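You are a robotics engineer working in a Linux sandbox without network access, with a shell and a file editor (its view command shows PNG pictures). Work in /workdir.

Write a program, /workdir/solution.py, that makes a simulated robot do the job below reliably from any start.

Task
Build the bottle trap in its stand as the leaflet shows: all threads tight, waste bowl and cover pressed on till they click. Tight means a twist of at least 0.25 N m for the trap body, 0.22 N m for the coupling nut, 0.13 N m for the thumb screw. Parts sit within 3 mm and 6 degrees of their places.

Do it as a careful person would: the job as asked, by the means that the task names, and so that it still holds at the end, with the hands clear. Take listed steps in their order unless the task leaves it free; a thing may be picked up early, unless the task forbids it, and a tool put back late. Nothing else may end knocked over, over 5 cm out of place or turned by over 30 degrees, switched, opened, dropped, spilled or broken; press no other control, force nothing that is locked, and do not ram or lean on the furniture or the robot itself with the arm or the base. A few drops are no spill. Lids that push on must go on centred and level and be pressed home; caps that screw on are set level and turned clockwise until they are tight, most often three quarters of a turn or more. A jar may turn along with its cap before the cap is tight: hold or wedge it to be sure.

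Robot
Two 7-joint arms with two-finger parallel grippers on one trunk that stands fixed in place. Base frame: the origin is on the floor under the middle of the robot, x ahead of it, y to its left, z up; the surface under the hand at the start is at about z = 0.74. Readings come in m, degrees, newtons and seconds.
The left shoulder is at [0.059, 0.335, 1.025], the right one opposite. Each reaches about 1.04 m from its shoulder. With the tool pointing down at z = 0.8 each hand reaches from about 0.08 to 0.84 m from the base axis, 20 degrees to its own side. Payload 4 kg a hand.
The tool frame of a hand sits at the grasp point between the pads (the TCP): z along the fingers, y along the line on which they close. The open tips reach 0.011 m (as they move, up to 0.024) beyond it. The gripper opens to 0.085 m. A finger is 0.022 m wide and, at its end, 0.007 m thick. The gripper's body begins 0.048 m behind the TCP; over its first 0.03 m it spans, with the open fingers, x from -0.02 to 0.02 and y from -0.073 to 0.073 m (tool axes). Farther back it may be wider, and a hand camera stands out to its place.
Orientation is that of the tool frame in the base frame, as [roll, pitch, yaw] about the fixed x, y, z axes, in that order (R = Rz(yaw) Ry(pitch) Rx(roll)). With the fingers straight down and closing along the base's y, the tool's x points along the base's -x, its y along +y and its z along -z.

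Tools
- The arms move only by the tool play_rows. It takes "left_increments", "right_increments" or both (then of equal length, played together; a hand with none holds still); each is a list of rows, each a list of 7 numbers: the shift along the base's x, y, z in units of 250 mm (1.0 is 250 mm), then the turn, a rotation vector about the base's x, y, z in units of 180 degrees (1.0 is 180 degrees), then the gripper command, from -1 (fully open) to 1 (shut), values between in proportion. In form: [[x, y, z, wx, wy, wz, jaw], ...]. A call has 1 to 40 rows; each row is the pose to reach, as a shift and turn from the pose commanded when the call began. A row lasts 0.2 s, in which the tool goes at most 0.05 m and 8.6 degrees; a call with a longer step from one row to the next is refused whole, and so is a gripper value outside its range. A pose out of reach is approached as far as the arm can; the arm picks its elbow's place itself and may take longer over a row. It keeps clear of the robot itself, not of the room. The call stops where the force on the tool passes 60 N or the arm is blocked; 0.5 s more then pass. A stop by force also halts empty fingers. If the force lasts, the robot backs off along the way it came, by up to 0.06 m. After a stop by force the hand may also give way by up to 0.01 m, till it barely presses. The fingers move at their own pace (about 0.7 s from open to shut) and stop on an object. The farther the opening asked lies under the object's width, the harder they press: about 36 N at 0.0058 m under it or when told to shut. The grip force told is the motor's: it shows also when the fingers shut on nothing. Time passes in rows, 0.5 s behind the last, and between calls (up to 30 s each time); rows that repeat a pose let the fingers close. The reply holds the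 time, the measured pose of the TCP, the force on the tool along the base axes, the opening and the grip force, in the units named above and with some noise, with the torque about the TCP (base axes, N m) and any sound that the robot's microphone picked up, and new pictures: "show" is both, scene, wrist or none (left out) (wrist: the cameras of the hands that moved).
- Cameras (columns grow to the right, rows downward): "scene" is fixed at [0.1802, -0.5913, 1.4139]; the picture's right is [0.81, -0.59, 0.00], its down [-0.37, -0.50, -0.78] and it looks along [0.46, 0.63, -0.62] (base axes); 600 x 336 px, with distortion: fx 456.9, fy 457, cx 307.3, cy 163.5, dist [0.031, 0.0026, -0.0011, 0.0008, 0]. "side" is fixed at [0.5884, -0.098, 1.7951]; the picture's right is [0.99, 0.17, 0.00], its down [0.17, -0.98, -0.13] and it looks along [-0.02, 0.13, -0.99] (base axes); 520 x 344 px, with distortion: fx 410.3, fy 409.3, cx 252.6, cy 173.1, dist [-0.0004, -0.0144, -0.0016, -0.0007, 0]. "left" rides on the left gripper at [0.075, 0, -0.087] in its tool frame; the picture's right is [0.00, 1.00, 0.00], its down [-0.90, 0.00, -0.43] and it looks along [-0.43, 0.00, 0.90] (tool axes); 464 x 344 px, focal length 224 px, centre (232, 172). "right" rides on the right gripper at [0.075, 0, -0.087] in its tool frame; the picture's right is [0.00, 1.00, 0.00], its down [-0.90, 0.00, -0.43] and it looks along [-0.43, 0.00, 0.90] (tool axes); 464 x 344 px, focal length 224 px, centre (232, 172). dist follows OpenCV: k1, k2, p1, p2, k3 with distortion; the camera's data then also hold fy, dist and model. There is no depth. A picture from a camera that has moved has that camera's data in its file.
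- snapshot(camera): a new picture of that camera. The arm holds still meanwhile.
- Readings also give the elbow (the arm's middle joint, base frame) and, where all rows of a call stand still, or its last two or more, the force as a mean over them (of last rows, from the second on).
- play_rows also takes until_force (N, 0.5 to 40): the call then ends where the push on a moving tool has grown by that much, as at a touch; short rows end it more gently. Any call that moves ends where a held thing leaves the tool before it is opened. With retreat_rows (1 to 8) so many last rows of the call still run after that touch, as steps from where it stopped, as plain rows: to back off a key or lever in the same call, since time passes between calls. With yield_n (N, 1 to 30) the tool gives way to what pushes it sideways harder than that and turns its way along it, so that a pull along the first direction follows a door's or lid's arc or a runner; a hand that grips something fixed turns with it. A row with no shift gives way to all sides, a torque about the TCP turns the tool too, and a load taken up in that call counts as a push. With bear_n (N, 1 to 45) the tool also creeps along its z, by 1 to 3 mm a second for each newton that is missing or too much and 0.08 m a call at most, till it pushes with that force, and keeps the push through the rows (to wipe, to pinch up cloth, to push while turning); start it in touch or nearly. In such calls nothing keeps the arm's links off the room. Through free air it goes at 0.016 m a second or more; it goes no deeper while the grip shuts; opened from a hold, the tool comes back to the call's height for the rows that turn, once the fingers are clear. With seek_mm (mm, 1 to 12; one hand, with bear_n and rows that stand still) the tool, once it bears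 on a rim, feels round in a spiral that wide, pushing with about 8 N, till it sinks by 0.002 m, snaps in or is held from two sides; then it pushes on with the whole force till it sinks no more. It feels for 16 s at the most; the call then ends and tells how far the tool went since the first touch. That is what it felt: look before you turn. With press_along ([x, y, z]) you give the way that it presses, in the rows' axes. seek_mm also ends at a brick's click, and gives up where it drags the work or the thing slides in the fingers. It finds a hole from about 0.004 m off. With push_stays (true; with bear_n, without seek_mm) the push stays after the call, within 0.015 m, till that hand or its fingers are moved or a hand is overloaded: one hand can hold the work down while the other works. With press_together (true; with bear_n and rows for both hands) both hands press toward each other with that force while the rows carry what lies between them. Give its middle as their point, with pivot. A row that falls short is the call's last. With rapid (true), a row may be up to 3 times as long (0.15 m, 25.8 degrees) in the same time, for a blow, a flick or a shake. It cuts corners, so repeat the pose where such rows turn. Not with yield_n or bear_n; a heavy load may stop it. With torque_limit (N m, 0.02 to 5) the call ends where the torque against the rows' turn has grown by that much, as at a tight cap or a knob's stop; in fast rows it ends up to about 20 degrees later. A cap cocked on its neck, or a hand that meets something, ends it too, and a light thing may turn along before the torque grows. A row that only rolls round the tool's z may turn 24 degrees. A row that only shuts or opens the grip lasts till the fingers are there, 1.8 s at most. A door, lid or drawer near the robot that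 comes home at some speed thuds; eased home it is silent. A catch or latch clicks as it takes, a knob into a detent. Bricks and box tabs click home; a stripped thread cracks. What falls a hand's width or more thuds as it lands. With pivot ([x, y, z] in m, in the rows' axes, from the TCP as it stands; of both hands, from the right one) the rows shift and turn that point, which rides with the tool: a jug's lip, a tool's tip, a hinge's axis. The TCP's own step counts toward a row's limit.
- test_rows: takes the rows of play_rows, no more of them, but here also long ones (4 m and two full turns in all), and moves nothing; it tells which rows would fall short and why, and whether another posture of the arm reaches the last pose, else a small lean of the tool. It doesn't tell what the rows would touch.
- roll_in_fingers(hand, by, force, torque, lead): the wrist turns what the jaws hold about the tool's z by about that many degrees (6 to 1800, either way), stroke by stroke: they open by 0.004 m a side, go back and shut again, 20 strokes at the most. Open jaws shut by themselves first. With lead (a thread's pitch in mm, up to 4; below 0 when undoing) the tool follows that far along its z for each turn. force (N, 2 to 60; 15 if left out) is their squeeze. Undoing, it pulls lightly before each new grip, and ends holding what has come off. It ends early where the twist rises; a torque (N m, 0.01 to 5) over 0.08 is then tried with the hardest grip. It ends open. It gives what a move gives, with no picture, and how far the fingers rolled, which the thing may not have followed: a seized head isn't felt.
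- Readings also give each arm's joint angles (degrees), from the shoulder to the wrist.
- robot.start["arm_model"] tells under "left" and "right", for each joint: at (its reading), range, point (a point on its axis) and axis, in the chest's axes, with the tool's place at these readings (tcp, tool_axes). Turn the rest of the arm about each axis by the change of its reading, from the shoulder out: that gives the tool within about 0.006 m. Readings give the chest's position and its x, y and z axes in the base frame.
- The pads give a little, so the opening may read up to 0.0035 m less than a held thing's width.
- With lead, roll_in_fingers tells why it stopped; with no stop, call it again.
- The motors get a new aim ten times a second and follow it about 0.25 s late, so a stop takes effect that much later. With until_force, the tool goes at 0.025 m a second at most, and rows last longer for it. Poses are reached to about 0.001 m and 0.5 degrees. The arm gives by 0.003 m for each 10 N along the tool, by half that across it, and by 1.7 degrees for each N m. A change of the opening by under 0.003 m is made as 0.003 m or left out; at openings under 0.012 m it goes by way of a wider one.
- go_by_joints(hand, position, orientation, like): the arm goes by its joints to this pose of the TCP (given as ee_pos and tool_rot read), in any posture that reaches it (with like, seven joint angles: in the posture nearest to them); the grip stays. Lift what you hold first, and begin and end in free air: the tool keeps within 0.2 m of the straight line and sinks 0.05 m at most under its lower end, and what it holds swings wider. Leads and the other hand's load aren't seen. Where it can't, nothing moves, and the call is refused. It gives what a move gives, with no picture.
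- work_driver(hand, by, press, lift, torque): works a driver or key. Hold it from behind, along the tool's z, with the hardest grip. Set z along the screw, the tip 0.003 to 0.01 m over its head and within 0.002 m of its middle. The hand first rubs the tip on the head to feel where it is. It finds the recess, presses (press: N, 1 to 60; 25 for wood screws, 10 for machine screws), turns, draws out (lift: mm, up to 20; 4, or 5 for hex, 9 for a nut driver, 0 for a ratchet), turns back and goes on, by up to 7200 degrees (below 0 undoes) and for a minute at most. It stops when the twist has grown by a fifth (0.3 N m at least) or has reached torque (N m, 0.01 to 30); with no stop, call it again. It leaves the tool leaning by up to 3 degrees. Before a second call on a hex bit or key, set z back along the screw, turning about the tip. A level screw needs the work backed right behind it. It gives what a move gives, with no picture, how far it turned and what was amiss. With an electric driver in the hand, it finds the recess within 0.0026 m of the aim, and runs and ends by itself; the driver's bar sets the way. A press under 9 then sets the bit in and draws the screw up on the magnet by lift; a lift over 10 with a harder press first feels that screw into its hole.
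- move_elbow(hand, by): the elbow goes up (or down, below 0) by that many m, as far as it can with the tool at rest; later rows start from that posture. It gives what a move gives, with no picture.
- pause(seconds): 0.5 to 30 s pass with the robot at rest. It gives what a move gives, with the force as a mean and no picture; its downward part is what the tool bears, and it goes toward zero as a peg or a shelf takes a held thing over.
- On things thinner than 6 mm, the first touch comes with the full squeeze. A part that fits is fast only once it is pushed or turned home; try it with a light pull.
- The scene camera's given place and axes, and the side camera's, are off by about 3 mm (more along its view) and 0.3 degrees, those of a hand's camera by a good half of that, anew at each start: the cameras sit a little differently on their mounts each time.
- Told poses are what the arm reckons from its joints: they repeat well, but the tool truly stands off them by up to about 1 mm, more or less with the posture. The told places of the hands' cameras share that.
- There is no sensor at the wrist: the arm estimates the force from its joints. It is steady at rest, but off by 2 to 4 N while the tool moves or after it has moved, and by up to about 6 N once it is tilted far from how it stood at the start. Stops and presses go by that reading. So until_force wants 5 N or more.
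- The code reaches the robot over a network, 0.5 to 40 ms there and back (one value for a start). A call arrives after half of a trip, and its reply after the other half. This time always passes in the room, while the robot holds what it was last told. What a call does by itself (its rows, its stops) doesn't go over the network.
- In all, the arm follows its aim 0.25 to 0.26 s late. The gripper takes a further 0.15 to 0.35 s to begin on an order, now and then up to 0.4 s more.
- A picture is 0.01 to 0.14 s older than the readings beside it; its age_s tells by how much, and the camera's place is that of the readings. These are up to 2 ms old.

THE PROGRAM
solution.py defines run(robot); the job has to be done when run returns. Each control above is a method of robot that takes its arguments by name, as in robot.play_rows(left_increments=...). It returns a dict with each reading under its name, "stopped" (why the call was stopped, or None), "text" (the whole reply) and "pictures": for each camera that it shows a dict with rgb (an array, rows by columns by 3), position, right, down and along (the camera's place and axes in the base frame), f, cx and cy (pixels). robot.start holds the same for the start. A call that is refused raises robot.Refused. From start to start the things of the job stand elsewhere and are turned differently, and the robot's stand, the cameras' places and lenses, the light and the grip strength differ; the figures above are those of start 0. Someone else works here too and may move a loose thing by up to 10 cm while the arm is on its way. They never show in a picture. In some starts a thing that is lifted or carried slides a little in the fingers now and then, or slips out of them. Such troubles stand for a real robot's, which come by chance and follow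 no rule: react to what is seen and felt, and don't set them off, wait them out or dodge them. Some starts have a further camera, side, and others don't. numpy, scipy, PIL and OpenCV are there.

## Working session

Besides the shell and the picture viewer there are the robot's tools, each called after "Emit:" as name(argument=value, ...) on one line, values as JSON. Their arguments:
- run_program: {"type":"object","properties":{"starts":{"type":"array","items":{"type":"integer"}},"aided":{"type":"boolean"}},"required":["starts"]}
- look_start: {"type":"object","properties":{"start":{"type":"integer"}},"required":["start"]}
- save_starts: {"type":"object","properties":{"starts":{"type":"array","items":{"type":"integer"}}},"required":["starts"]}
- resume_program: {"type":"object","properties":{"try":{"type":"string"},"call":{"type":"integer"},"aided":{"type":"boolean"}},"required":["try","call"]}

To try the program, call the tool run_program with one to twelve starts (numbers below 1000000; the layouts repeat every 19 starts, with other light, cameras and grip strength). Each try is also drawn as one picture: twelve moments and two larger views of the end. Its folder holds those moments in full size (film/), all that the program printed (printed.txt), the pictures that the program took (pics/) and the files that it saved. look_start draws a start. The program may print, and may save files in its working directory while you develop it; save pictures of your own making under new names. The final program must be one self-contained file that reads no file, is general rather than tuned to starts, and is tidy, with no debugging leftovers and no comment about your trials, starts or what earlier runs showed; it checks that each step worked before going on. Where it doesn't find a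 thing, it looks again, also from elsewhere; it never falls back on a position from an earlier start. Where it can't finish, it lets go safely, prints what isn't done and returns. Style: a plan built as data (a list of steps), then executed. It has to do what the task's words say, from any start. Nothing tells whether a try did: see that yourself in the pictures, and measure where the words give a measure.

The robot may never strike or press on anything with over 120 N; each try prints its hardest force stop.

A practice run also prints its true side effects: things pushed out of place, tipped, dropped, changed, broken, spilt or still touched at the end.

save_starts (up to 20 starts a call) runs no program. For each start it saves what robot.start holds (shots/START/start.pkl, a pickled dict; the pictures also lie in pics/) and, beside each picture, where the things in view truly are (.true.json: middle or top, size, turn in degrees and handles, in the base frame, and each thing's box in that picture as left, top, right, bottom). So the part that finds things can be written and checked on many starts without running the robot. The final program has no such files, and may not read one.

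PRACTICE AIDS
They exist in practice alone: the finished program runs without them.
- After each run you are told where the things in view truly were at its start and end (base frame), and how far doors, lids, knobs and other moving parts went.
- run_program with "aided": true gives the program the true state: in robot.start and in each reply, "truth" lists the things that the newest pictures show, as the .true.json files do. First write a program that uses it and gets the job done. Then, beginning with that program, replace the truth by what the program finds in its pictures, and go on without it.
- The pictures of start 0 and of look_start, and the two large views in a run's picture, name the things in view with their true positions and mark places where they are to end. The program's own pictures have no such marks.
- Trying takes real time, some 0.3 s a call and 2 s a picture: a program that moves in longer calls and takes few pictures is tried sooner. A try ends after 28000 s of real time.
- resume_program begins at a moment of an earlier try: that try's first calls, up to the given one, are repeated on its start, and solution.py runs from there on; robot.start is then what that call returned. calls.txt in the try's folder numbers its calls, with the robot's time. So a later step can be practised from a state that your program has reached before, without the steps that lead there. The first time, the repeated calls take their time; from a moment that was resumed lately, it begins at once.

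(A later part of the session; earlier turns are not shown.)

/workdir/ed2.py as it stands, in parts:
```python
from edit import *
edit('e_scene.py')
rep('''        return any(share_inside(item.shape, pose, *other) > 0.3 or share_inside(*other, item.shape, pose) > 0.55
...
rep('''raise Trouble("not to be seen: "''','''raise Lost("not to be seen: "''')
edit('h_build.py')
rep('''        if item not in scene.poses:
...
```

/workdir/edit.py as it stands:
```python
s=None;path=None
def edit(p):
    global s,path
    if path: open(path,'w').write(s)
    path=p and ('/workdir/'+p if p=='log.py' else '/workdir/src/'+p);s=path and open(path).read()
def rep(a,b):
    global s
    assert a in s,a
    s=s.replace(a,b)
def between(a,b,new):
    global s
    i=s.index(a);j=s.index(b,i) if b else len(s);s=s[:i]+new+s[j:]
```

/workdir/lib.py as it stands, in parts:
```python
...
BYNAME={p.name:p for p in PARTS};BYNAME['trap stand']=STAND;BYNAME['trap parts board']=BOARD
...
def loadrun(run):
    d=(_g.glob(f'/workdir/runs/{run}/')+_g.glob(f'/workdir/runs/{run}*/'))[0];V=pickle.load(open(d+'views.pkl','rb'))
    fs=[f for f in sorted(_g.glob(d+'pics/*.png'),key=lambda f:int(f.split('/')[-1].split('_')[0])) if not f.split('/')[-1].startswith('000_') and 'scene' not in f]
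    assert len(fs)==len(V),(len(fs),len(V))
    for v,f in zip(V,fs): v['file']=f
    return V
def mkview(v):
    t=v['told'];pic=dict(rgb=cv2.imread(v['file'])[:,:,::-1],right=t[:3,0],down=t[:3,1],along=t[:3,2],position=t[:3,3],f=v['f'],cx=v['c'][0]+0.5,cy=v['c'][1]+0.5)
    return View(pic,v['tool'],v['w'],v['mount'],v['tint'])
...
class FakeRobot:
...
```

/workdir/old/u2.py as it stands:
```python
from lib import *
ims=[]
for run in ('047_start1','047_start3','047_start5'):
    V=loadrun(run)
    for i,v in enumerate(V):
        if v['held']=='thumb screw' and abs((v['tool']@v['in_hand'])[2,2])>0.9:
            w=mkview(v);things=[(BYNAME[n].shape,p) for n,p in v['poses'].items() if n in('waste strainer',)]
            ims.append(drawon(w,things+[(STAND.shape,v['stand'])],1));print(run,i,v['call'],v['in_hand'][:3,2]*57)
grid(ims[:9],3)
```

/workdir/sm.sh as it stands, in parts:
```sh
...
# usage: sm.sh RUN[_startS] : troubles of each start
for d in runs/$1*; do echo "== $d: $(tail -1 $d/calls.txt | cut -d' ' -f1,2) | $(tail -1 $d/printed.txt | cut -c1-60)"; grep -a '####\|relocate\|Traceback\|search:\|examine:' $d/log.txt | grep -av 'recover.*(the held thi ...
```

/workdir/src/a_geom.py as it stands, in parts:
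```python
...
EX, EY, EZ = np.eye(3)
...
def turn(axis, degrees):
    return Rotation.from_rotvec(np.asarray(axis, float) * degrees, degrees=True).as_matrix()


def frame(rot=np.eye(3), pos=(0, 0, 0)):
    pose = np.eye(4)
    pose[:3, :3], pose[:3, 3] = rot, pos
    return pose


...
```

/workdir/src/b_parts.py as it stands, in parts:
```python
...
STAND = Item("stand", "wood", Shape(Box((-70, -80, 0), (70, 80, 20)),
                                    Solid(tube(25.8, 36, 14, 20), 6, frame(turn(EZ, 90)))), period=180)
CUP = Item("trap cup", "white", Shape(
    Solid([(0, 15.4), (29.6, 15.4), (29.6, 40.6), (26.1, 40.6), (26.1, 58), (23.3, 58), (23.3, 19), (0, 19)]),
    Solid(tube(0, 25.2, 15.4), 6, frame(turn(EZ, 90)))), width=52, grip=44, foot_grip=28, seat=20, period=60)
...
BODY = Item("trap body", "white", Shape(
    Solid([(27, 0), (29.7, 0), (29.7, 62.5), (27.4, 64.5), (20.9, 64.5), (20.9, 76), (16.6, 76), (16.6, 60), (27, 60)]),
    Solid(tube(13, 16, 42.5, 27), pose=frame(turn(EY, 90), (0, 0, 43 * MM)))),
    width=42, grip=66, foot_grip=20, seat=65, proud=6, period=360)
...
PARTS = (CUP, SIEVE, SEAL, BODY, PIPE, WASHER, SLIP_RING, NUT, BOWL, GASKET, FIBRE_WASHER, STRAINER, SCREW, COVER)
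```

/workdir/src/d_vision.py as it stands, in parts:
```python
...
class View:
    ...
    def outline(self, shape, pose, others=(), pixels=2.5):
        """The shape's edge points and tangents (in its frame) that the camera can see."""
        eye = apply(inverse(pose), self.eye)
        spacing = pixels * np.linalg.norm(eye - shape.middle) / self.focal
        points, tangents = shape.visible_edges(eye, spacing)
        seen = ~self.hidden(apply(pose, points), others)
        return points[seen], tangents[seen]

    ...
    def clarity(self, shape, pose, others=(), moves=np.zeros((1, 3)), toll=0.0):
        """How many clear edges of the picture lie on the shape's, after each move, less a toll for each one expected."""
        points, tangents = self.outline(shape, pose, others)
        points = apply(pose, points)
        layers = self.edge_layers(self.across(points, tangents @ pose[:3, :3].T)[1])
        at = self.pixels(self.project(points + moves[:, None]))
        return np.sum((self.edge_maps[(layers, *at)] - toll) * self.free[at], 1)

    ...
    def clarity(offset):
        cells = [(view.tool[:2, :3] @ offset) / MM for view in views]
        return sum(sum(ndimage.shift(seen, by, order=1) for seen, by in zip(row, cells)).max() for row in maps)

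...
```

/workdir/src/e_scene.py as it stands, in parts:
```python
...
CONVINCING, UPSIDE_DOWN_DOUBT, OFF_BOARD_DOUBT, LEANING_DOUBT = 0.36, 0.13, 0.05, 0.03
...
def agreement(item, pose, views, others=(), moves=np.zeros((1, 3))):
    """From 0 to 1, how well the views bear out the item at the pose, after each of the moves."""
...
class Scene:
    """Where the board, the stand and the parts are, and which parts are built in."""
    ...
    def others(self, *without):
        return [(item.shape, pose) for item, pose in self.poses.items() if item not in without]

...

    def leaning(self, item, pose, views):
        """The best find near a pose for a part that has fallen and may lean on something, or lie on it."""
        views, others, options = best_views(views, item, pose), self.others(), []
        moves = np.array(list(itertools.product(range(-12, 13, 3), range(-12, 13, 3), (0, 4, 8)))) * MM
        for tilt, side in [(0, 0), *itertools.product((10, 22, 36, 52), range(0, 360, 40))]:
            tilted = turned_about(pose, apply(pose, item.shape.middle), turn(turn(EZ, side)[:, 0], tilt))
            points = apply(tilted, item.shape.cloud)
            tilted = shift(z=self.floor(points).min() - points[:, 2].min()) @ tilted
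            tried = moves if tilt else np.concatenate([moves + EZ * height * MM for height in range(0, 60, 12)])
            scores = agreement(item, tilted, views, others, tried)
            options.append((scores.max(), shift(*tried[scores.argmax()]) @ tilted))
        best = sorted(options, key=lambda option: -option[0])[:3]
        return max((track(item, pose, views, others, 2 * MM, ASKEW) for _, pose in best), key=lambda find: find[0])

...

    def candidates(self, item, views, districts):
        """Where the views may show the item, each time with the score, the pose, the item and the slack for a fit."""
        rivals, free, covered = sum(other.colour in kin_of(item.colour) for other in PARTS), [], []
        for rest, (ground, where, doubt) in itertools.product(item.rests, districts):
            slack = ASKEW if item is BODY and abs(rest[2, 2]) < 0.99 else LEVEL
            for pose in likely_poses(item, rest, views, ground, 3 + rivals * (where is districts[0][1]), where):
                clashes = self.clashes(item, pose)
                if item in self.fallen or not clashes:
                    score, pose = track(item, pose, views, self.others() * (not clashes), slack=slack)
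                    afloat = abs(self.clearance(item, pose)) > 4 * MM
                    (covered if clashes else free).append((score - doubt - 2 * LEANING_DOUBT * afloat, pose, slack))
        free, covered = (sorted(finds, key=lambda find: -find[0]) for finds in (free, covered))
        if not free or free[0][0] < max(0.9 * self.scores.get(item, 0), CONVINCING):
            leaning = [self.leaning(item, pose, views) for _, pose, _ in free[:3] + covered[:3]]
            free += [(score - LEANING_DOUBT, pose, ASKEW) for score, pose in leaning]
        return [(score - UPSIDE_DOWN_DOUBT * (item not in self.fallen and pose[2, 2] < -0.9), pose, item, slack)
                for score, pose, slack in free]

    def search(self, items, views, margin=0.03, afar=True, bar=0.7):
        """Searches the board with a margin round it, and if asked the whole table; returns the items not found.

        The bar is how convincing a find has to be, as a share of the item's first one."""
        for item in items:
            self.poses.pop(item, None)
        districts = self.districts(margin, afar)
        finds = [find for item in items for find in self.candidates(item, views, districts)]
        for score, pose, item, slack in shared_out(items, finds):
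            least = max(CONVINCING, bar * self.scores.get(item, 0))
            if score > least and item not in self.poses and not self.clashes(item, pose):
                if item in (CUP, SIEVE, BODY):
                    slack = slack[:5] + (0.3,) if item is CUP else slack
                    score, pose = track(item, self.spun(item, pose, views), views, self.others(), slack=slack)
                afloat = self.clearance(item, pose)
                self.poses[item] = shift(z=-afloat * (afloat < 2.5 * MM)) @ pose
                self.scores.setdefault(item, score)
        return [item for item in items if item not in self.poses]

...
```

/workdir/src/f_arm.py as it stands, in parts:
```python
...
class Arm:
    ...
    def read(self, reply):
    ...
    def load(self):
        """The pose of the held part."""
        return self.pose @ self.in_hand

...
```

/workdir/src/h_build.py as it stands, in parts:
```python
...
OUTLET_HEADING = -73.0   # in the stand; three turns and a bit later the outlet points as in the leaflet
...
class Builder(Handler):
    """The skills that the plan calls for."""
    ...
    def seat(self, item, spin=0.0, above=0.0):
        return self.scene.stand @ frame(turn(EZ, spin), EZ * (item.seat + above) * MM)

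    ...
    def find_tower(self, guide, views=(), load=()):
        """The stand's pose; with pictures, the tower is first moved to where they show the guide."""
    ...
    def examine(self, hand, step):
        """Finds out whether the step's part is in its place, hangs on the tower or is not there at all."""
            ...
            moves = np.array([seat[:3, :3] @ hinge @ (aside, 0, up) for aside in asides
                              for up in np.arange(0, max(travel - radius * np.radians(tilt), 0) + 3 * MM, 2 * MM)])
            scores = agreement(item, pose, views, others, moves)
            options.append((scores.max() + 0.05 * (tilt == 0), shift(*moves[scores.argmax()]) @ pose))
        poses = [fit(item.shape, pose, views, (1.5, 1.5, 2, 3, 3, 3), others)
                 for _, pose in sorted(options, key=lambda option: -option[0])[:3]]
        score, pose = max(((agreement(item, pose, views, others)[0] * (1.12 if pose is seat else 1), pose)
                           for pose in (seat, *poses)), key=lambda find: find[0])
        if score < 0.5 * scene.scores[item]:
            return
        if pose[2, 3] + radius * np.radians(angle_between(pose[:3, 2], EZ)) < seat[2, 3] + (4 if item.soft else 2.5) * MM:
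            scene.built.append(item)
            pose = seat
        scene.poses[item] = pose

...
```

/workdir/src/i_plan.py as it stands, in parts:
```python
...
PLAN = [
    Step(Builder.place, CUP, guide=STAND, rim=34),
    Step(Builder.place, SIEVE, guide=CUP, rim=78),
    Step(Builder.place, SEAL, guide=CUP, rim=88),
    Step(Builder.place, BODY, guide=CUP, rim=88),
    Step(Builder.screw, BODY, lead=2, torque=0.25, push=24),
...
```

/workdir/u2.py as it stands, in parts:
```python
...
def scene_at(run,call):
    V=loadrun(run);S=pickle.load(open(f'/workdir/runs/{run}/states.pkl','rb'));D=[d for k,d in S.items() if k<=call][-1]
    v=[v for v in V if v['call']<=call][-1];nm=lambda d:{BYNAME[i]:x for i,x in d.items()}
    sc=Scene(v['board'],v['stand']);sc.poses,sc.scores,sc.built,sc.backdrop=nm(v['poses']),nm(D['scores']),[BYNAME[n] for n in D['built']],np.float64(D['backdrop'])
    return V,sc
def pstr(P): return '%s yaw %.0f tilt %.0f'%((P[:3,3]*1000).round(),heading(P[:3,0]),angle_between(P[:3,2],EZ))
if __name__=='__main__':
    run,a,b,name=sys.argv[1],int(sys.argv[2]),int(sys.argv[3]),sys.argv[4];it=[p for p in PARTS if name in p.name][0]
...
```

```bash
cd /workdir && cat > u13.py <<'EOF'
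from mc import *
import re,glob
from u2 import pstr
ORDER=list(PARTS)
def cases(run):
    d=f'/workdir/runs/{run}/';V=loadrun(run);S=pickle.load(open(d+'states.pkl','rb'))
    for l in open(d+'log.txt'):
        if ' examine: ' not in l: continue
        call=int(l.split()[0]);D=[s for k,s in S.items() if k<call][-1];st=PLAN[D['step']];vs=[v for v in V if v['call']<=call][-3:];v=vs[-1]
        b=Builder(FakeRobot(D['start']));nm=lambda d:{BYNAME[i]:x for i,x in d.items()}
        sc=b.scene=Scene(v['board'],v['stand']);sc.poses,sc.scores,sc.built=nm(v['poses']),nm(D['scores']),ORDER[:ORDER.index(st.part)];sc.poses.pop(st.part,None);b.last_seen=nm(D['last']);b.last_seen.setdefault(st.part,np.eye(4))
        yield call,l,b,st,[mkview(x) for x in vs],v['truth']
def gain(sc,item,pose,views,toll=0.3):
    top=[(p.shape,sc.poses[p]) for p in sc.built[-4:]] or [(STAND.shape,sc.stand)];me=(item.shape,pose);g=0;n=0
    for v in views:
        g+=v.clarity(*me,top,toll=toll)[0];n+=len(v.outline(*me,top)[0])
        for t in top:
            rest=[x for x in top if x is not t];g+=v.clarity(*t,rest+[me],toll=toll)[0]-v.clarity(*t,rest,toll=toll)[0]
    return g/n
if __name__=='__main__':
  for run in sys.argv[1:]:
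    for call,l,b,st,views,T in cases(run):
        sc=b.scene
        try: b.find_tower(st.guide,views)
        except Trouble: continue
        t=T[st.part.name];there=np.linalg.norm(np.array(t['centre'][:2])-sc.stand[:2,3])<(0.025 if st.part is BODY else 0.004) and t['tilt']<4
        def rec(kind,it,spin=0):
            P=b.seat(it,spin,it.proud);print(kind,it.name.replace(' ','_'),'%.2f %.2f %.2f'%(agreement(it,P,views,sc.others(it))[0],sc.scores[it],gain(sc,it,P,views)),run,call,flush=True)
        if there or np.linalg.norm(np.array(t['centre'][:2])-sc.stand[:2,3])>0.05: rec('IN' if there else 'OUT',st.part,OUTLET_HEADING)
        if there:
            sc.poses[st.part]=b.seat(st.part,0,st.part.proud*0);sc.built.append(st.part);nx=ORDER[(ORDER.index(st.part)+1)%14]
            if nx is not CUP: rec('OUT',nx,OUTLET_HEADING)
        elif st.part is not CUP and np.linalg.norm(np.array(t['centre'][:2])-sc.stand[:2,3])>0.05:
            pv=sc.built.pop();P=sc.poses[pv];print('IN',pv.name.replace(' ','_'),'%.2f %.2f %.2f'%(agreement(pv,P,views,sc.others(pv))[0],sc.scores[pv],gain(sc,pv,P,views)),run,call,flush=True)
EOF
(python u13.py 064_start69 064_start71 064_start73 064_start83 063_start59 061_start33 > o0.txt 2>&1 &) ; python u13.py 064_start74 064_start75 064_start76 064_start77 063_start60 062_start51 062_start56 > o1.txt 2>&1; sleep 20; cat > /tmp/s.py <<'EOF'
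import collections
D=collections.defaultdict(list)
for l in open('o0.txt').read().split('\n')+open('o1.txt').read().split('\n'):
    w=l.split()
    if w and w[0] in('IN','OUT'): D[w[1],w[0]].append((float(w[2]),float(w[3]),float(w[4])))
    elif w: print(l[:150])
for k in sorted(D):
    a=D[k];print('%-15s %-3s n=%2d score %.2f..%.2f ratio %.2f..%.2f gain %.2f..%.2f'%(*k,len(a),min(x[0] for x in a),max(x[0] for x in a),min(x[0]/x[1] for x in a),max(x[0]/x[1] for x in a),min(x[2] for x in a),max(x[2] for x in a)))
EOF
python /tmp/s.py
```

```text
coupling_nut    IN  n= 7 score 0.44..0.56 ratio 0.51..0.84 gain 0.36..0.47
coupling_nut    OUT n=12 score 0.08..0.18 ratio 0.10..0.24 gain -0.56..-0.48
cup_seal        IN  n=18 score 0.45..0.74 ratio 0.82..1.40 gain 0.36..0.50
cup_seal        OUT n= 6 score 0.00..0.05 ratio 0.00..0.09 gain 0.03..0.10
dip_pipe        IN  n= 3 score 0.19..0.58 ratio 0.37..0.79 gain -0.13..0.52
dip_pipe        OUT n= 3 score 0.15..0.21 ratio 0.21..0.41 gain -0.21..-0.17
fibre_washer    IN  n=12 score 0.74..0.82 ratio 0.91..1.02 gain 0.32..0.42
fibre_washer    OUT n= 9 score 0.04..0.13 ratio 0.05..0.16 gain -0.00..0.12
hair_sieve      IN  n= 6 score 0.66..0.71 ratio 0.84..0.96 gain 0.34..0.48
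hair_sieve      OUT n= 3 score 0.00..0.00 ratio 0.00..0.00 gain -0.20..-0.11
pipe_washer     IN  n=14 score 0.59..0.81 ratio 0.97..1.36 gain 0.03..0.32
pipe_washer     OUT n= 3 score 0.00..0.01 ratio 0.00..0.02 gain -0.09..-0.03
slip_ring       IN  n=12 score 0.52..0.76 ratio 0.75..1.17 gain 0.05..0.33
slip_ring       OUT n=14 score 0.00..0.06 ratio 0.00..0.09 gain 0.02..0.16
thumb_screw     IN  n= 8 score 0.65..0.71 ratio 1.00..1.34 gain 0.33..0.47
thumb_screw     OUT n= 9 score 0.00..0.13 ratio 0.00..0.23 gain -0.31..-0.09
trap_body       IN  n= 3 score 0.63..0.71 ratio 0.81..0.95 gain 0.41..0.50
trap_body       OUT n=18 score 0.03..0.17 ratio 0.04..0.25 gain -0.46..-0.27
trap_cup        IN  n= 3 score 0.67..0.71 ratio 0.91..0.97 gain 0.45..0.46
trap_cup        OUT n= 4 score 0.00..0.02 ratio 0.00..0.03 gain -0.32..-0.29
waste_bowl      IN  n= 8 score 0.20..0.50 ratio 0.27..0.66 gain -0.06..0.36
waste_bowl      OUT n= 7 score 0.02..0.07 ratio 0.03..0.09 gain -0.32..-0.30
waste_cover     OUT n= 8 score 0.01..0.09 ratio 0.01..0.12 gain -0.46..-0.35
waste_gasket    IN  n= 9 score 0.62..0.72 ratio 0.77..0.91 gain 0.41..0.50
waste_gasket    OUT n= 8 score 0.00..0.02 ratio 0.00..0.02 gain -0.11..0.12
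waste_strainer  IN  n= 9 score 0.02..0.68 ratio 0.02..0.87 gain -0.29..0.48
waste_strainer  OUT n=12 score 0.42..0.48 ratio 0.52..0.60 gain -0.44..-0.24
```

```bash
cd /workdir && cat > /tmp/e.py <<'EOF'
from edit import *
edit('e_scene.py')
rep('''    def leaning(self, item, pose, views):
''','''    def tops_tower(self, item, pose, views):
        """Whether the edges in the views fit the tower better with the item at this pose than without it."""
        def clarity(things):
            return sum(view.clarity(*thing, [other for other in things if other is not thing], toll=0.3)[0]
                       for thing in things for view in views)

        below = [(part.shape, self.poses[part]) for part in self.built[-4:]]
        return clarity([*below, (item.shape, pose)]) > clarity(below)

    def leaning(self, item, pose, views):
''')
rep('''    def candidates(self, item, views, districts):
''','''    def candidates(self, item, views, districts, mishap):
''')
rep('''        for rest, (ground, where, doubt) in itertools.product(item.rests, districts):
''','''        on_edge = [frame(turn(EX, 90), EZ * item.shape.reach)] * (mishap and item.is_ring)
        for rest, (ground, where, doubt) in itertools.product(item.rests + on_edge, districts):
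''')
rep("if item in self.fallen or not clashes:","if mishap or not clashes:")
rep("self.candidates(item, views, districts)]","self.candidates(item, views, districts, afar)]")
edit('h_build.py')
rep('''        if score < 0.5 * scene.scores[item]:
''','''        if score < CONVINCING or not (item.is_ring or scene.tops_tower(item, pose, views)):
''')
edit(None)
EOF
PYTHONPATH=. python /tmp/e.py; cat > u14.py <<'EOF'
from u13 import *
import lib
for a in sys.argv[1:]:
  run,_,calls=a.partition(':')
  for call,l,b,st,views,T in cases(run):
    if calls and str(call) not in calls.split(','): continue
    if not calls and st.part.is_ring and 'True' in l: continue
    b.withdraw=lambda h:None;b.look_at_tower=lambda h,z:views;got=[]
    _a=lib.agreement
    def ag(it,P,v,o=(),m=np.zeros((1,3))):
        r=_a(it,P,v,o,m)
        if len(m)==1 and it is st.part: got.append(r[0])
        return r
    lib.agreement=ag
    try: b.examine(b.hands[0],st)
    except Trouble as e: print(e)
    lib.agreement=_a;t=T[st.part.name];it=st.part
    print(run,call,it.name,'built' if it in b.scene.built else pstr(b.scene.poses[it]) if it in b.scene.poses else 'absent',np.round(got[-4:],2),'TRUE',t['centre'],t['tilt'],flush=True)
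EOF
python u14.py 064_start70:278,307 064_start69 064_start73:564 064_start74:1635 064_start76:1090 064_start75:255 > o0.txt 2>&1 & python u2.py 064_start75 297 315 "cup seal"; python u2.py 064_start75 297 339 "cup seal";  python u2.py 064_start77 543 570 "dip pipe"; wait; cat o0.txt | cut -c1-150
```

```text
064_start70 278 cup seal absent [0.06 0.25 0.1  0.28] TRUE [0.577, 0.032, 0.82] 90
064_start70 307 cup seal absent [0.03 0.31 0.17 0.16] TRUE [0.577, 0.032, 0.82] 90
064_start69 164 cup seal absent [0.06 0.1  0.08 0.09] TRUE [0.639, 0.132, 0.765] 0
064_start69 234 cup seal [584.   3. 827.] yaw -0 tilt 13 [0.33 0.7  0.69 0.68] TRUE [0.584, 0.001, 0.828] 14
064_start69 266 cup seal [584.   3. 827.] yaw -1 tilt 13 [0.37 0.66 0.63 0.64] TRUE [0.584, 0.002, 0.828] 13
064_start69 336 trap body absent [0.05 0.07 0.06 0.08] TRUE [0.618, 0.2, 0.794] 0
064_start69 807 waste bowl absent [0.04 0.13 0.11 0.1 ] TRUE [0.556, -0.307, 0.78] 0
064_start69 931 waste gasket absent [0.   0.   0.01 0.02] TRUE [0.546, -0.14, 0.765] 0
064_start69 1099 waste strainer absent [0.46 0.48 0.41 0.41] TRUE [0.458, -0.14, 0.765] 0
064_start69 1135 thumb screw absent [0.13 0.28 0.31 0.34] TRUE [0.409, -0.184, 0.765] 91
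064_start69 1176 thumb screw absent [0.1  0.29 0.33 0.32] TRUE [0.409, -0.184, 0.765] 91
064_start69 1190 thumb screw absent [0.11 0.31 0.31 0.28] TRUE [0.409, -0.184, 0.765] 91
064_start69 1204 thumb screw absent [0.11 0.27 0.31 0.25] TRUE [0.409, -0.184, 0.765] 91
064_start69 1218 thumb screw absent [0.11 0.29 0.3  0.28] TRUE [0.409, -0.184, 0.765] 91
064_start69 1232 thumb screw absent [0.12 0.3  0.29 0.26] TRUE [0.409, -0.184, 0.765] 91
064_start69 1246 thumb screw absent [0.09 0.28 0.31 0.28] TRUE [0.409, -0.184, 0.765] 91
064_start73 564 dip pipe absent [0.16 0.28 0.26 0.27] TRUE [0.572, 0.18, 0.783] 101
064_start74 1635 waste strainer absent [0.45 0.49 0.45 0.41] TRUE [0.548, -0.138, 0.778] 52
064_start76 1090 waste strainer absent [0.5  0.48 0.44 0.45] TRUE [0.593, -0.05, 0.772] 4
064_start75 255 hair sieve built [0.73 0.71 0.65 0.68] TRUE [0.585, -0.05, 0.819] 0Traceback (most recent call last):
  File "/workdir/u2.py", line 17, in <module>
    t0=time.time();print(len(views),'views; base score %.2f'%sc.scores[it],len(sc.search([it],views)),'%.0fs'%(time.time()-t0))
                                                                               ~~~~~~~~~^^^^^^^^^^^^
  File "/workdir/src/e_scene.py", line 256, in search
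    finds = [find for item in items for find in self.candidates(item, views, districts, afar)]
                                                ~~~~~~~~~~~~~~~^^^^^^^^^^^^^^^^^^^^^^^^^^^^^^
  File "/workdir/src/e_scene.py", line 233, in candidates
    on_edge = [frame(turn(EX, 90), EZ * item.shape.reach)] * (mishap and item.is_ring)
              ~~~~~~~~~~~~~~~~~~~~~~~~~~~~~~~~~~~~~~~~~~~~~^~~~~~~~~~~~~~~~~~~~~~~~~~~
TypeError: can't multiply sequence by non-int of type 'numpy.bool'
Traceback (most recent call last):
  File "/workdir/u2.py", line 17, in <module>
    t0=time.time();print(len(views),'views; base score %.2f'%sc.scores[it],len(sc.search([it],views)),'%.0fs'%(time.time()-t0))
                                                                               ~~~~~~~~~^^^^^^^^^^^^
  File "/workdir/src/e_scene.py", line 256, in search
    finds = [find for item in items for find in self.candidates(item, views, districts, afar)]
                                                ~~~~~~~~~~~~~~~^^^^^^^^^^^^^^^^^^^^^^^^^^^^^^
  File "/workdir/src/e_scene.py", line 233, in candidates
    on_edge = [frame(turn(EX, 90), EZ * item.shape.reach)] * (mishap and item.is_ring)
              ~~~~~~~~~~~~~~~~~~~~~~~~~~~~~~~~~~~~~~~~~~~~~^~~~~~~~~~~~~~~~~~~~~~~~~~~
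TypeError: can't multiply sequence by non-int of type 'numpy.bool'
Traceback (most recent call last):
  File "/workdir/u2.py", line 17, in <module>
    t0=time.time();print(len(views),'views; base score %.2f'%sc.scores[it],len(sc.search([it],views)),'%.0fs'%(time.time()-t0))
                                                                               ~~~~~~~~~^^^^^^^^^^^^
  File "/workdir/src/e_scene.py", line 256, in search
    finds = [find for item in items for find in self.candidates(item, views, districts, afar)]
                                                ~~~~~~~~~~~~~~~^^^^^^^^^^^^^^^^^^^^^^^^^^^^^^
  File "/workdir/src/e_scene.py", line 233, in candidates
    on_edge = [frame(turn(EX, 90), EZ * item.shape.reach)] * (mishap and item.is_ring)
              ~~~~~~~~~~~~~~~~~~~~~~~~~~~~~~~~~~~~~~~~~~~~~^~~~~~~~~~~~~~~~~~~~~~~~~~~
TypeError: can't multiply sequence by non-int of type 'numpy.bool'
```

```bash
cd /workdir && wc -l src/*.py && grep -n "is_ring" src/*.py && cat mk3.sh
```

```text
   229 src/a_geom.py
    94 src/b_parts.py
    76 src/c_hand.py
   262 src/d_vision.py
   306 src/e_scene.py
   204 src/f_arm.py
   492 src/g_job.py
   405 src/h_build.py
    69 src/i_plan.py
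  2137 total
src/b_parts.py:35:    def is_ring(self):
src/b_parts.py:46:        if self.is_ring:
src/e_scene.py:145:        return np.min(points[:, 2] - self.floor(points) - RAIL_HEIGHT * on_rails * item.is_ring)
src/e_scene.py:233:        on_edge = [frame(turn(EX, 90), EZ * item.shape.reach)] * (mishap and item.is_ring)
src/g_job.py:204:        if item.is_ring:
src/h_build.py:104:        if score < CONVINCING or not (item.is_ring or scene.tops_tower(item, pose, views)):
src/h_build.py:120:        if item.is_ring and scene.on_tower(scene.poses[item]):
src/h_build.py:125:        if item.is_ring or item is SCREW or not self.inspect(hand, item):
src/h_build.py:163:        elif part is SCREW or part.is_ring or is_upright(pose):
#!/bin/bash
(for f in src/*.py; do cat $f; echo; echo; done; cat log.py "$@") > solution.py
```

```bash
cd /workdir && cat src/e_scene.py
```

```text
# ---------------------------------------------------------------- finding things

CELL = 2 * MM
TABLE_FRONT = 0.06       # the table ends within this much of the board's front
CONVINCING, UPSIDE_DOWN_DOUBT, OFF_BOARD_DOUBT, LEANING_DOUBT = 0.36, 0.13, 0.05, 0.03
LEVEL, ASKEW = (6, 6, 0.5, 0.3, 0.3, 12), (6, 6, 5, 10, 10, 12)


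def evidence(views, colour, points):
    """From -0.5 to 0.5, how well the views agree that there is something of this colour at each point."""
    total, count = 0.0, 0.5
    for view in views:
        at = view.pixels(view.project(points))
        total, count = total + (view.share(colour)[at] - 0.5) * view.free[at], count + view.free[at]
    return np.float32(total / count)


def footprint(points, cell):
    """A filter that answers to the ground covered by the points, with other colours round it."""
    half = int(np.linalg.norm(points[:, :2], axis=1).max() / cell) + 7
    covered = np.zeros((2 * half + 1,) * 2, np.uint8)
    covered[tuple(np.round(points[:, :2] / cell).astype(int).T + half)] = 1
    covered = cv2.morphologyEx(covered, cv2.MORPH_CLOSE, np.ones((3, 3), np.uint8))
    distance = ndimage.distance_transform_edt(~ndimage.binary_fill_holes(covered))
    border = (distance > 2) & (distance < 7)
    return np.float32(covered / covered.sum() - 0.6 * border / border.sum())


def likely_poses(item, rest, views, ground, count, where=True, step=12, apart=0.03):
    """The poses on the ground, a grid of points, at which the item's colour fills its footprint best."""
    rest = shift(*-apply(rest, item.shape.middle)[:2]) @ rest
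    cloud = apply(rest, item.shape.cloud)
    found = evidence(views, item.colour, ground + EZ * np.median(cloud[:, 2]))
    yaws = np.arange(0, (item.period if abs(rest[2, 2]) > 0.99 else 360) or 1, step)
    cell = ground[1, 0, 0] - ground[0, 0, 0]
    answers = np.array([cv2.filter2D(found, -1, footprint(cloud @ turn(EZ, yaw).T, cell)) for yaw in yaws])
    answers = np.where(where, answers, -1)
    best, poses = answers.max(0), []
    for _ in range(count):
        at = np.unravel_index(best.argmax(), best.shape)
        if best[at] < 0.4 * answers.max():
            break
        poses.append(frame(turn(EZ, yaws[answers[:, at[0], at[1]].argmax()]), ground[at]) @ rest)
        best[np.linalg.norm(ground - ground[at], axis=2) < apart] = -1
    return poses


def best_views(views, item, pose, others=(), count=4):
    """The views that show most of the item, and largest."""
    shown = [view.shown(item, pose, others) for view in views]
    worth = [share ** 2 / np.linalg.norm(view.eye - pose[:3, 3]) for view, share in zip(views, shown)]
    return [views[i] for i in np.argsort(worth)[::-1][:count] if shown[i] > 0.2]


def agreement(item, pose, views, others=(), moves=np.zeros((1, 3))):
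    """From 0 to 1, how well the views bear out the item at the pose, after each of the moves."""
    total, weight = np.zeros(len(moves)), 0.05
    for view in views:
        score, shown = view.agreement(item, pose, others, moves)
        total, weight = total + score * shown, weight + shown
    return total / weight


def track(item, pose, views, others=(), reach=8 * MM, slack=LEVEL):
    """Looks for the item on the level near a pose; returns how convincing the find is, and its pose."""
    views = best_views(views, item, pose, others)
    moves = level_moves(reach, CELL)
    pose = shift(*moves[agreement(item, pose, views, others, moves).argmax()]) @ pose
    pose = fit(item.shape, pose, views, slack, others)
    return agreement(item, pose, views, others)[0], pose


def ground_grid(centre, half_size, cell=CELL):
    x, y = (np.arange(middle - half, middle + half, cell) for middle, half in zip(centre[:2], half_size))
    return np.stack(np.broadcast_arrays(x[:, None], y, centre[2]), -1)


def find_slab(item, views, ground, load=()):
    """Finds the board or the stand, with its load, whichever way round it lies; returns the score and the pose."""
    poses = [frame(turn(EZ, wrap(heading(pose[:3, 0]), 180) + extra), pose[:3, 3])
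             for pose in likely_poses(item, np.eye(4), views, ground, 4 if load else 1, step=3, apart=0.1)
             for extra in range(0, int(item.period), 180)]
    return max((track(item, pose, views, [(shape, pose @ place) for shape, place in load], 24 * MM, (8, 8, 1, 0.1, 0.1, 3))
                for pose in poses), key=lambda find: find[0])


def is_upright(pose):
    return bool(pose[2, 2] > 0.75)


def keyed(pose, views, others=()):
    """The cup's pose, turned about its axis to where the views show the edges of its hexagon foot."""
    barrel, foot = (Shape(solid) for solid in CUP.shape.solids)
    turns, scores = [frame(turn(EZ, spin)) for spin in np.arange(CUP.period)], 0
    for view in views:
        centred = fit(barrel, pose, [view], (2, 2, 0.3, 0.3, 0.3, 0.3), others)
        scores += np.array([view.clarity(foot, centred @ spin, [(barrel, centred), *others])[0] for spin in turns])
    return pose @ turns[ndimage.gaussian_filter1d(scores, 2, mode="wrap").argmax()]


def mouthed(pose, views, others):
    """The sieve's pose, or the same end for end, whichever has its mouth where the views show one."""
    options = [fit(SIEVE.shape, pose @ flip, views, LEVEL, others) for flip in (np.eye(4), frame(turn(EX, 180), EZ * SIEVE.height))]
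    return max(options, key=lambda option: sum(view.clarity(SIEVE.shape, option, others, toll=0.3)[0] for view in views))


def shared_out(items, finds):
    """The finds, best first, led by those that give each item a spot of its own with the best scores in all."""
    finds, spots, best = sorted(finds, key=lambda find: -find[0]), [], {}
    for find in finds:
        _, pose, item, _ = find
        middle = apply(pose, item.shape.middle)[:2]
        spot = next((i for i, other in enumerate(spots) if np.linalg.norm(other - middle) < 20 * MM), len(spots))
        spots += [middle] * (spot == len(spots))
        best.setdefault((items.index(item), spot), find)
    table = np.zeros((len(items), len(spots)))
    for at, find in best.items():
        table[at] = max(find[0] - CONVINCING, 0)
    chosen = [best[at] for at in zip(*optimize.linear_sum_assignment(-table)) if table[at]]
    return sorted(chosen, key=lambda find: -find[0]) + finds


class Scene:
    """Where the board, the stand and the parts are, and which parts are built in."""

    def __init__(self, board, stand):
        self.board, self.stand = board, stand
        self.poses, self.scores, self.built, self.fallen, self.reliefs = {}, {}, [], set(), {}
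        self.grid = ground_grid(board[:3, 3], (0.45, 0.6))
        self.backdrop = np.zeros(self.grid.shape[:2])

    def floor(self, points):
        """The height of the table, the board or the stand's plate under each point."""
        height = np.full(np.shape(points)[:-1], self.board[2, 3] - BOARD_THICKNESS)
        for item, pose in ((BOARD, self.board), (STAND, self.stand)):
            slab = item.shape.solids[0]
            over = np.all(np.abs(apply(inverse(pose), points)[..., :2]) < slab.high[:2], -1)
            height = np.where(over, pose[2, 3] + slab.high[2], height)
        return height

    def clearance(self, item, pose):
        """How far the item at this pose is above the floor, or a ring above the rails; below 0 if it is sunk in."""
        points = apply(pose, item.shape.cloud)
        on_rails = FIXTURES.contains(apply(inverse(self.board), points) * (1, 1, 0) + EZ * RAIL_HEIGHT / 2)
        return np.min(points[:, 2] - self.floor(points) - RAIL_HEIGHT * on_rails * item.is_ring)

    def cells(self, points):
        index = np.round((points[..., :2] - self.grid[0, 0, :2]) / CELL).astype(int)
        return tuple(np.moveaxis(np.clip(index, 0, np.array(self.grid.shape[:2]) - 1), -1, 0))

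    def others(self, *without):
        return [(item.shape, pose) for item, pose in self.poses.items() if item not in without]

    def move_tower(self, stand):
        """Moves the stand on the level, with all that is built in it."""
        stand = frame(turn(EZ, heading(stand[:3, 0])), (*stand[:2, 3], self.stand[2, 3]))
        for item in self.built:
            self.poses[item] = stand @ inverse(self.stand) @ self.poses[item]
        self.stand = stand

    def on_tower(self, pose):
        """Whether something at this pose is in the stand or over it."""
        offset = pose[:3, 3] - self.stand[:3, 3]
        return bool(np.linalg.norm(offset[:2]) < 25 * MM and offset[2] > 15 * MM)

    def relief(self, *without):
        key = [pose.tobytes() for pose in (self.stand, *(pose for _, pose in self.others(*without)))]
        if self.reliefs.get(without, [None])[0] != key:
            self.reliefs = {**dict(list(self.reliefs.items())[-1:]), without: (key, Relief(self, without))}
        return self.reliefs[without][1]

    def top(self, *without):
        """The height of the highest part."""
        return max([apply(pose, shape.cloud)[:, 2].max() for shape, pose in self.others(*without)] + [self.board[2, 3] + 0.04])

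    def clashes(self, item, pose):
        """Whether the item at this pose would share its room with another part or with the leaflet."""
        def share_inside(shape, pose, box, place):
            local = apply(inverse(place) @ pose, shape.samples)
            return np.all((local > box.cloud.min(0)) & (local < box.cloud.max(0)), 1).mean()

        return np.mean(self.backdrop[self.cells(apply(pose, item.shape.samples))] > 0) > 0.15 or any(
            share_inside(item.shape, pose, *other) > 0.3 or share_inside(*other, item.shape, pose) > 0.55
            for other in self.others(item))

    def tops_tower(self, item, pose, views):
        """Whether the edges in the views fit the tower better with the item at this pose than without it."""
        def clarity(things):
            return sum(view.clarity(*thing, [other for other in things if other is not thing], toll=0.3)[0]
                       for thing in things for view in views)

        below = [(part.shape, self.poses[part]) for part in self.built[-4:]]
        return clarity([*below, (item.shape, pose)]) > clarity(below)

    def leaning(self, item, pose, views):
        """The best find near a pose for a part that has fallen and may lean on something, or lie on it."""
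        views, others, options = best_views(views, item, pose), self.others(), []
        moves = np.array(list(itertools.product(range(-12, 13, 3), range(-12, 13, 3), (0, 4, 8)))) * MM
        for tilt, side in [(0, 0), *itertools.product((10, 22, 36, 52), range(0, 360, 40))]:
            tilted = turned_about(pose, apply(pose, item.shape.middle), turn(turn(EZ, side)[:, 0], tilt))
            points = apply(tilted, item.shape.cloud)
            tilted = shift(z=self.floor(points).min() - points[:, 2].min()) @ tilted
            tried = moves if tilt else np.concatenate([moves + EZ * height * MM for height in range(0, 60, 12)])
            scores = agreement(item, tilted, views, others, tried)
            options.append((scores.max(), shift(*tried[scores.argmax()]) @ tilted))
        best = sorted(options, key=lambda option: -option[0])[:3]
        return max((track(item, pose, views, others, 2 * MM, ASKEW) for _, pose in best), key=lambda find: find[0])

    def spun(self, item, pose, views):
        """The pose, turned within the item's outline to where the views bear it out best."""
        others = self.others()
        views = best_views(views, item, pose, others, 6)
        if item is not BODY:
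            return (keyed if item is CUP else mouthed)(pose, views, others)
        flips = [np.eye(4)] + [frame(turn(EX, 180), EZ * 63 * MM)] * bool(abs(pose[2, 2]) < 0.5)
        return max((pose @ flip @ frame(turn(EZ, spin)) for flip in flips for spin in range(0, 360, 10)),
                   key=lambda option: agreement(item, option, views, others)[0] + 10 * min(self.clearance(item, option), 0))

    def districts(self, margin, afar):
        """Where a part can be: grids of points, which of the points count, and the doubt on a find there."""
        corners = apply(self.board, [(x, y, 0) for x in (-1, 1) for y in (-1, 1)] * np.r_[BOARD_HALF_SIZE, 0])
        ground = ground_grid(self.board[:3, 3], np.ptp(corners, axis=0) / 2 + (0.2 if afar else margin))
        ground[..., 2] = self.floor(ground)
        near = np.all(np.abs(apply(inverse(self.board), ground)[..., :2]) < BOARD_HALF_SIZE + margin, -1)
        free = (self.backdrop[self.cells(ground)] == 0) & (ground[..., 0] > corners[:, 0].min() - TABLE_FRONT)
        plate = ground_grid(self.stand[:3, 3] + EZ * STAND.shape.solids[0].high[2], (0.15, 0.15))
        on_plate = self.floor(plate) > plate[..., 2] - MM
        return [(ground, near & free, 0.0)] + [(plate, on_plate, 0.0), (ground, ~near & free, OFF_BOARD_DOUBT)] * afar

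    def candidates(self, item, views, districts, mishap):
        """Where the views may show the item, each time with the score, the pose, the item and the slack for a fit."""
        rivals, free, covered = sum(other.colour in kin_of(item.colour) for other in PARTS), [], []
        on_edge = [frame(turn(EX, 90), EZ * item.shape.reach)] * (mishap and item.is_ring)
        for rest, (ground, where, doubt) in itertools.product(item.rests + on_edge, districts):
            slack = ASKEW if item is BODY and abs(rest[2, 2]) < 0.99 else LEVEL
            for pose in likely_poses(item, rest, views, ground, 3 + rivals * (where is districts[0][1]), where):
                clashes = self.clashes(item, pose)
                if mishap or not clashes:
                    score, pose = track(item, pose, views, self.others() * (not clashes), slack=slack)
                    afloat = abs(self.clearance(item, pose)) > 4 * MM
                    (covered if clashes else free).append((score - doubt - 2 * LEANING_DOUBT * afloat, pose, slack))
        free, covered = (sorted(finds, key=lambda find: -find[0]) for finds in (free, covered))
        if not free or free[0][0] < max(0.9 * self.scores.get(item, 0), CONVINCING):
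            leaning = [self.leaning(item, pose, views) for _, pose, _ in free[:3] + covered[:3]]
            free += [(score - LEANING_DOUBT, pose, ASKEW) for score, pose in leaning]
        return [(score - UPSIDE_DOWN_DOUBT * (item not in self.fallen and pose[2, 2] < -0.9), pose, item, slack)
                for score, pose, slack in free]

    def search(self, items, views, margin=0.03, afar=True, bar=0.7):
        """Searches the board with a margin round it, and if asked the whole table; returns the items not found.

        The bar is how convincing a find has to be, as a share of the item's first one."""
        for item in items:
            self.poses.pop(item, None)
        districts = self.districts(margin, afar)
        finds = [find for item in items for find in self.candidates(item, views, districts, afar)]
        for score, pose, item, slack in shared_out(items, finds):
            least = max(CONVINCING, bar * self.scores.get(item, 0))
            if score > least and item not in self.poses and not self.clashes(item, pose):
                if item in (CUP, SIEVE, BODY):
                    slack = slack[:5] + (0.3,) if item is CUP else slack
                    score, pose = track(item, self.spun(item, pose, views), views, self.others(), slack=slack)
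                afloat = self.clearance(item, pose)
                self.poses[item] = shift(z=-afloat * (afloat < 2.5 * MM)) @ pose
                self.scores.setdefault(item, score)
        return [item for item in items if item not in self.poses]

    def map_backdrop(self, views):
        """Takes whatever hides the table behind the board for a slope like that of the propped leaflet."""
        table = self.grid - EZ * BOARD_THICKNESS
        bare = np.zeros(table.shape[:2], np.float32)
        for view in views:
            at = view.pixels(view.project(table))
            bare = np.maximum(bare, (view.share("table") + view.share("board"))[at] * view.free[at])
        for shape, pose in self.others():
            bare[self.cells(apply(pose, shape.cloud))] = 1
        hidden = cv2.morphologyEx(np.uint8(bare < 0.5), cv2.MORPH_OPEN, np.ones((12, 12), np.uint8))
        behind = apply(inverse(self.board), table)[..., 0] * np.sign(self.board[0, 0]) - BOARD_HALF_SIZE[0]
        self.backdrop = hidden * (behind > 0) * (table[..., 2] + np.minimum(0.01 + 1.6 * behind, 0.26))


class Relief:
    """The heights of all that stands on the table, widened by a few margins."""

    MARGINS = (12 * MM, 8 * MM, 4 * MM)

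    def __init__(self, scene, without=()):
        self.cells = scene.cells
        heights = np.float32(np.maximum(scene.floor(scene.grid), scene.backdrop))
        for shape, pose in [(FIXTURES, scene.board), (STAND.shape, scene.stand)] + scene.others(*without):
            points = apply(pose, shape.cloud)
            np.maximum.at(heights, self.cells(points), points[:, 2])
        discs = [cv2.getStructuringElement(cv2.MORPH_ELLIPSE, (2 * round(m / CELL) + 1,) * 2) for m in self.MARGINS]
        self.heights = [cv2.dilate(heights, disc) for disc in discs]

    def room(self, points):
        """The widest margin with which the points can be lowered to where they are, or 0."""
        at, height = self.cells(points), points[:, 2]
        for margin, heights in zip(self.MARGINS, self.heights):
            if np.all(height - np.minimum(height - height.min(), margin) / 2 > heights[at] + 0.1 * MM):
                return margin
        return 0.0

    def lack(self, points):
        """How far the points have to rise to be well clear."""
        return np.max(self.heights[0][self.cells(points)] - points[:, 2]) + self.MARGINS[0]
```

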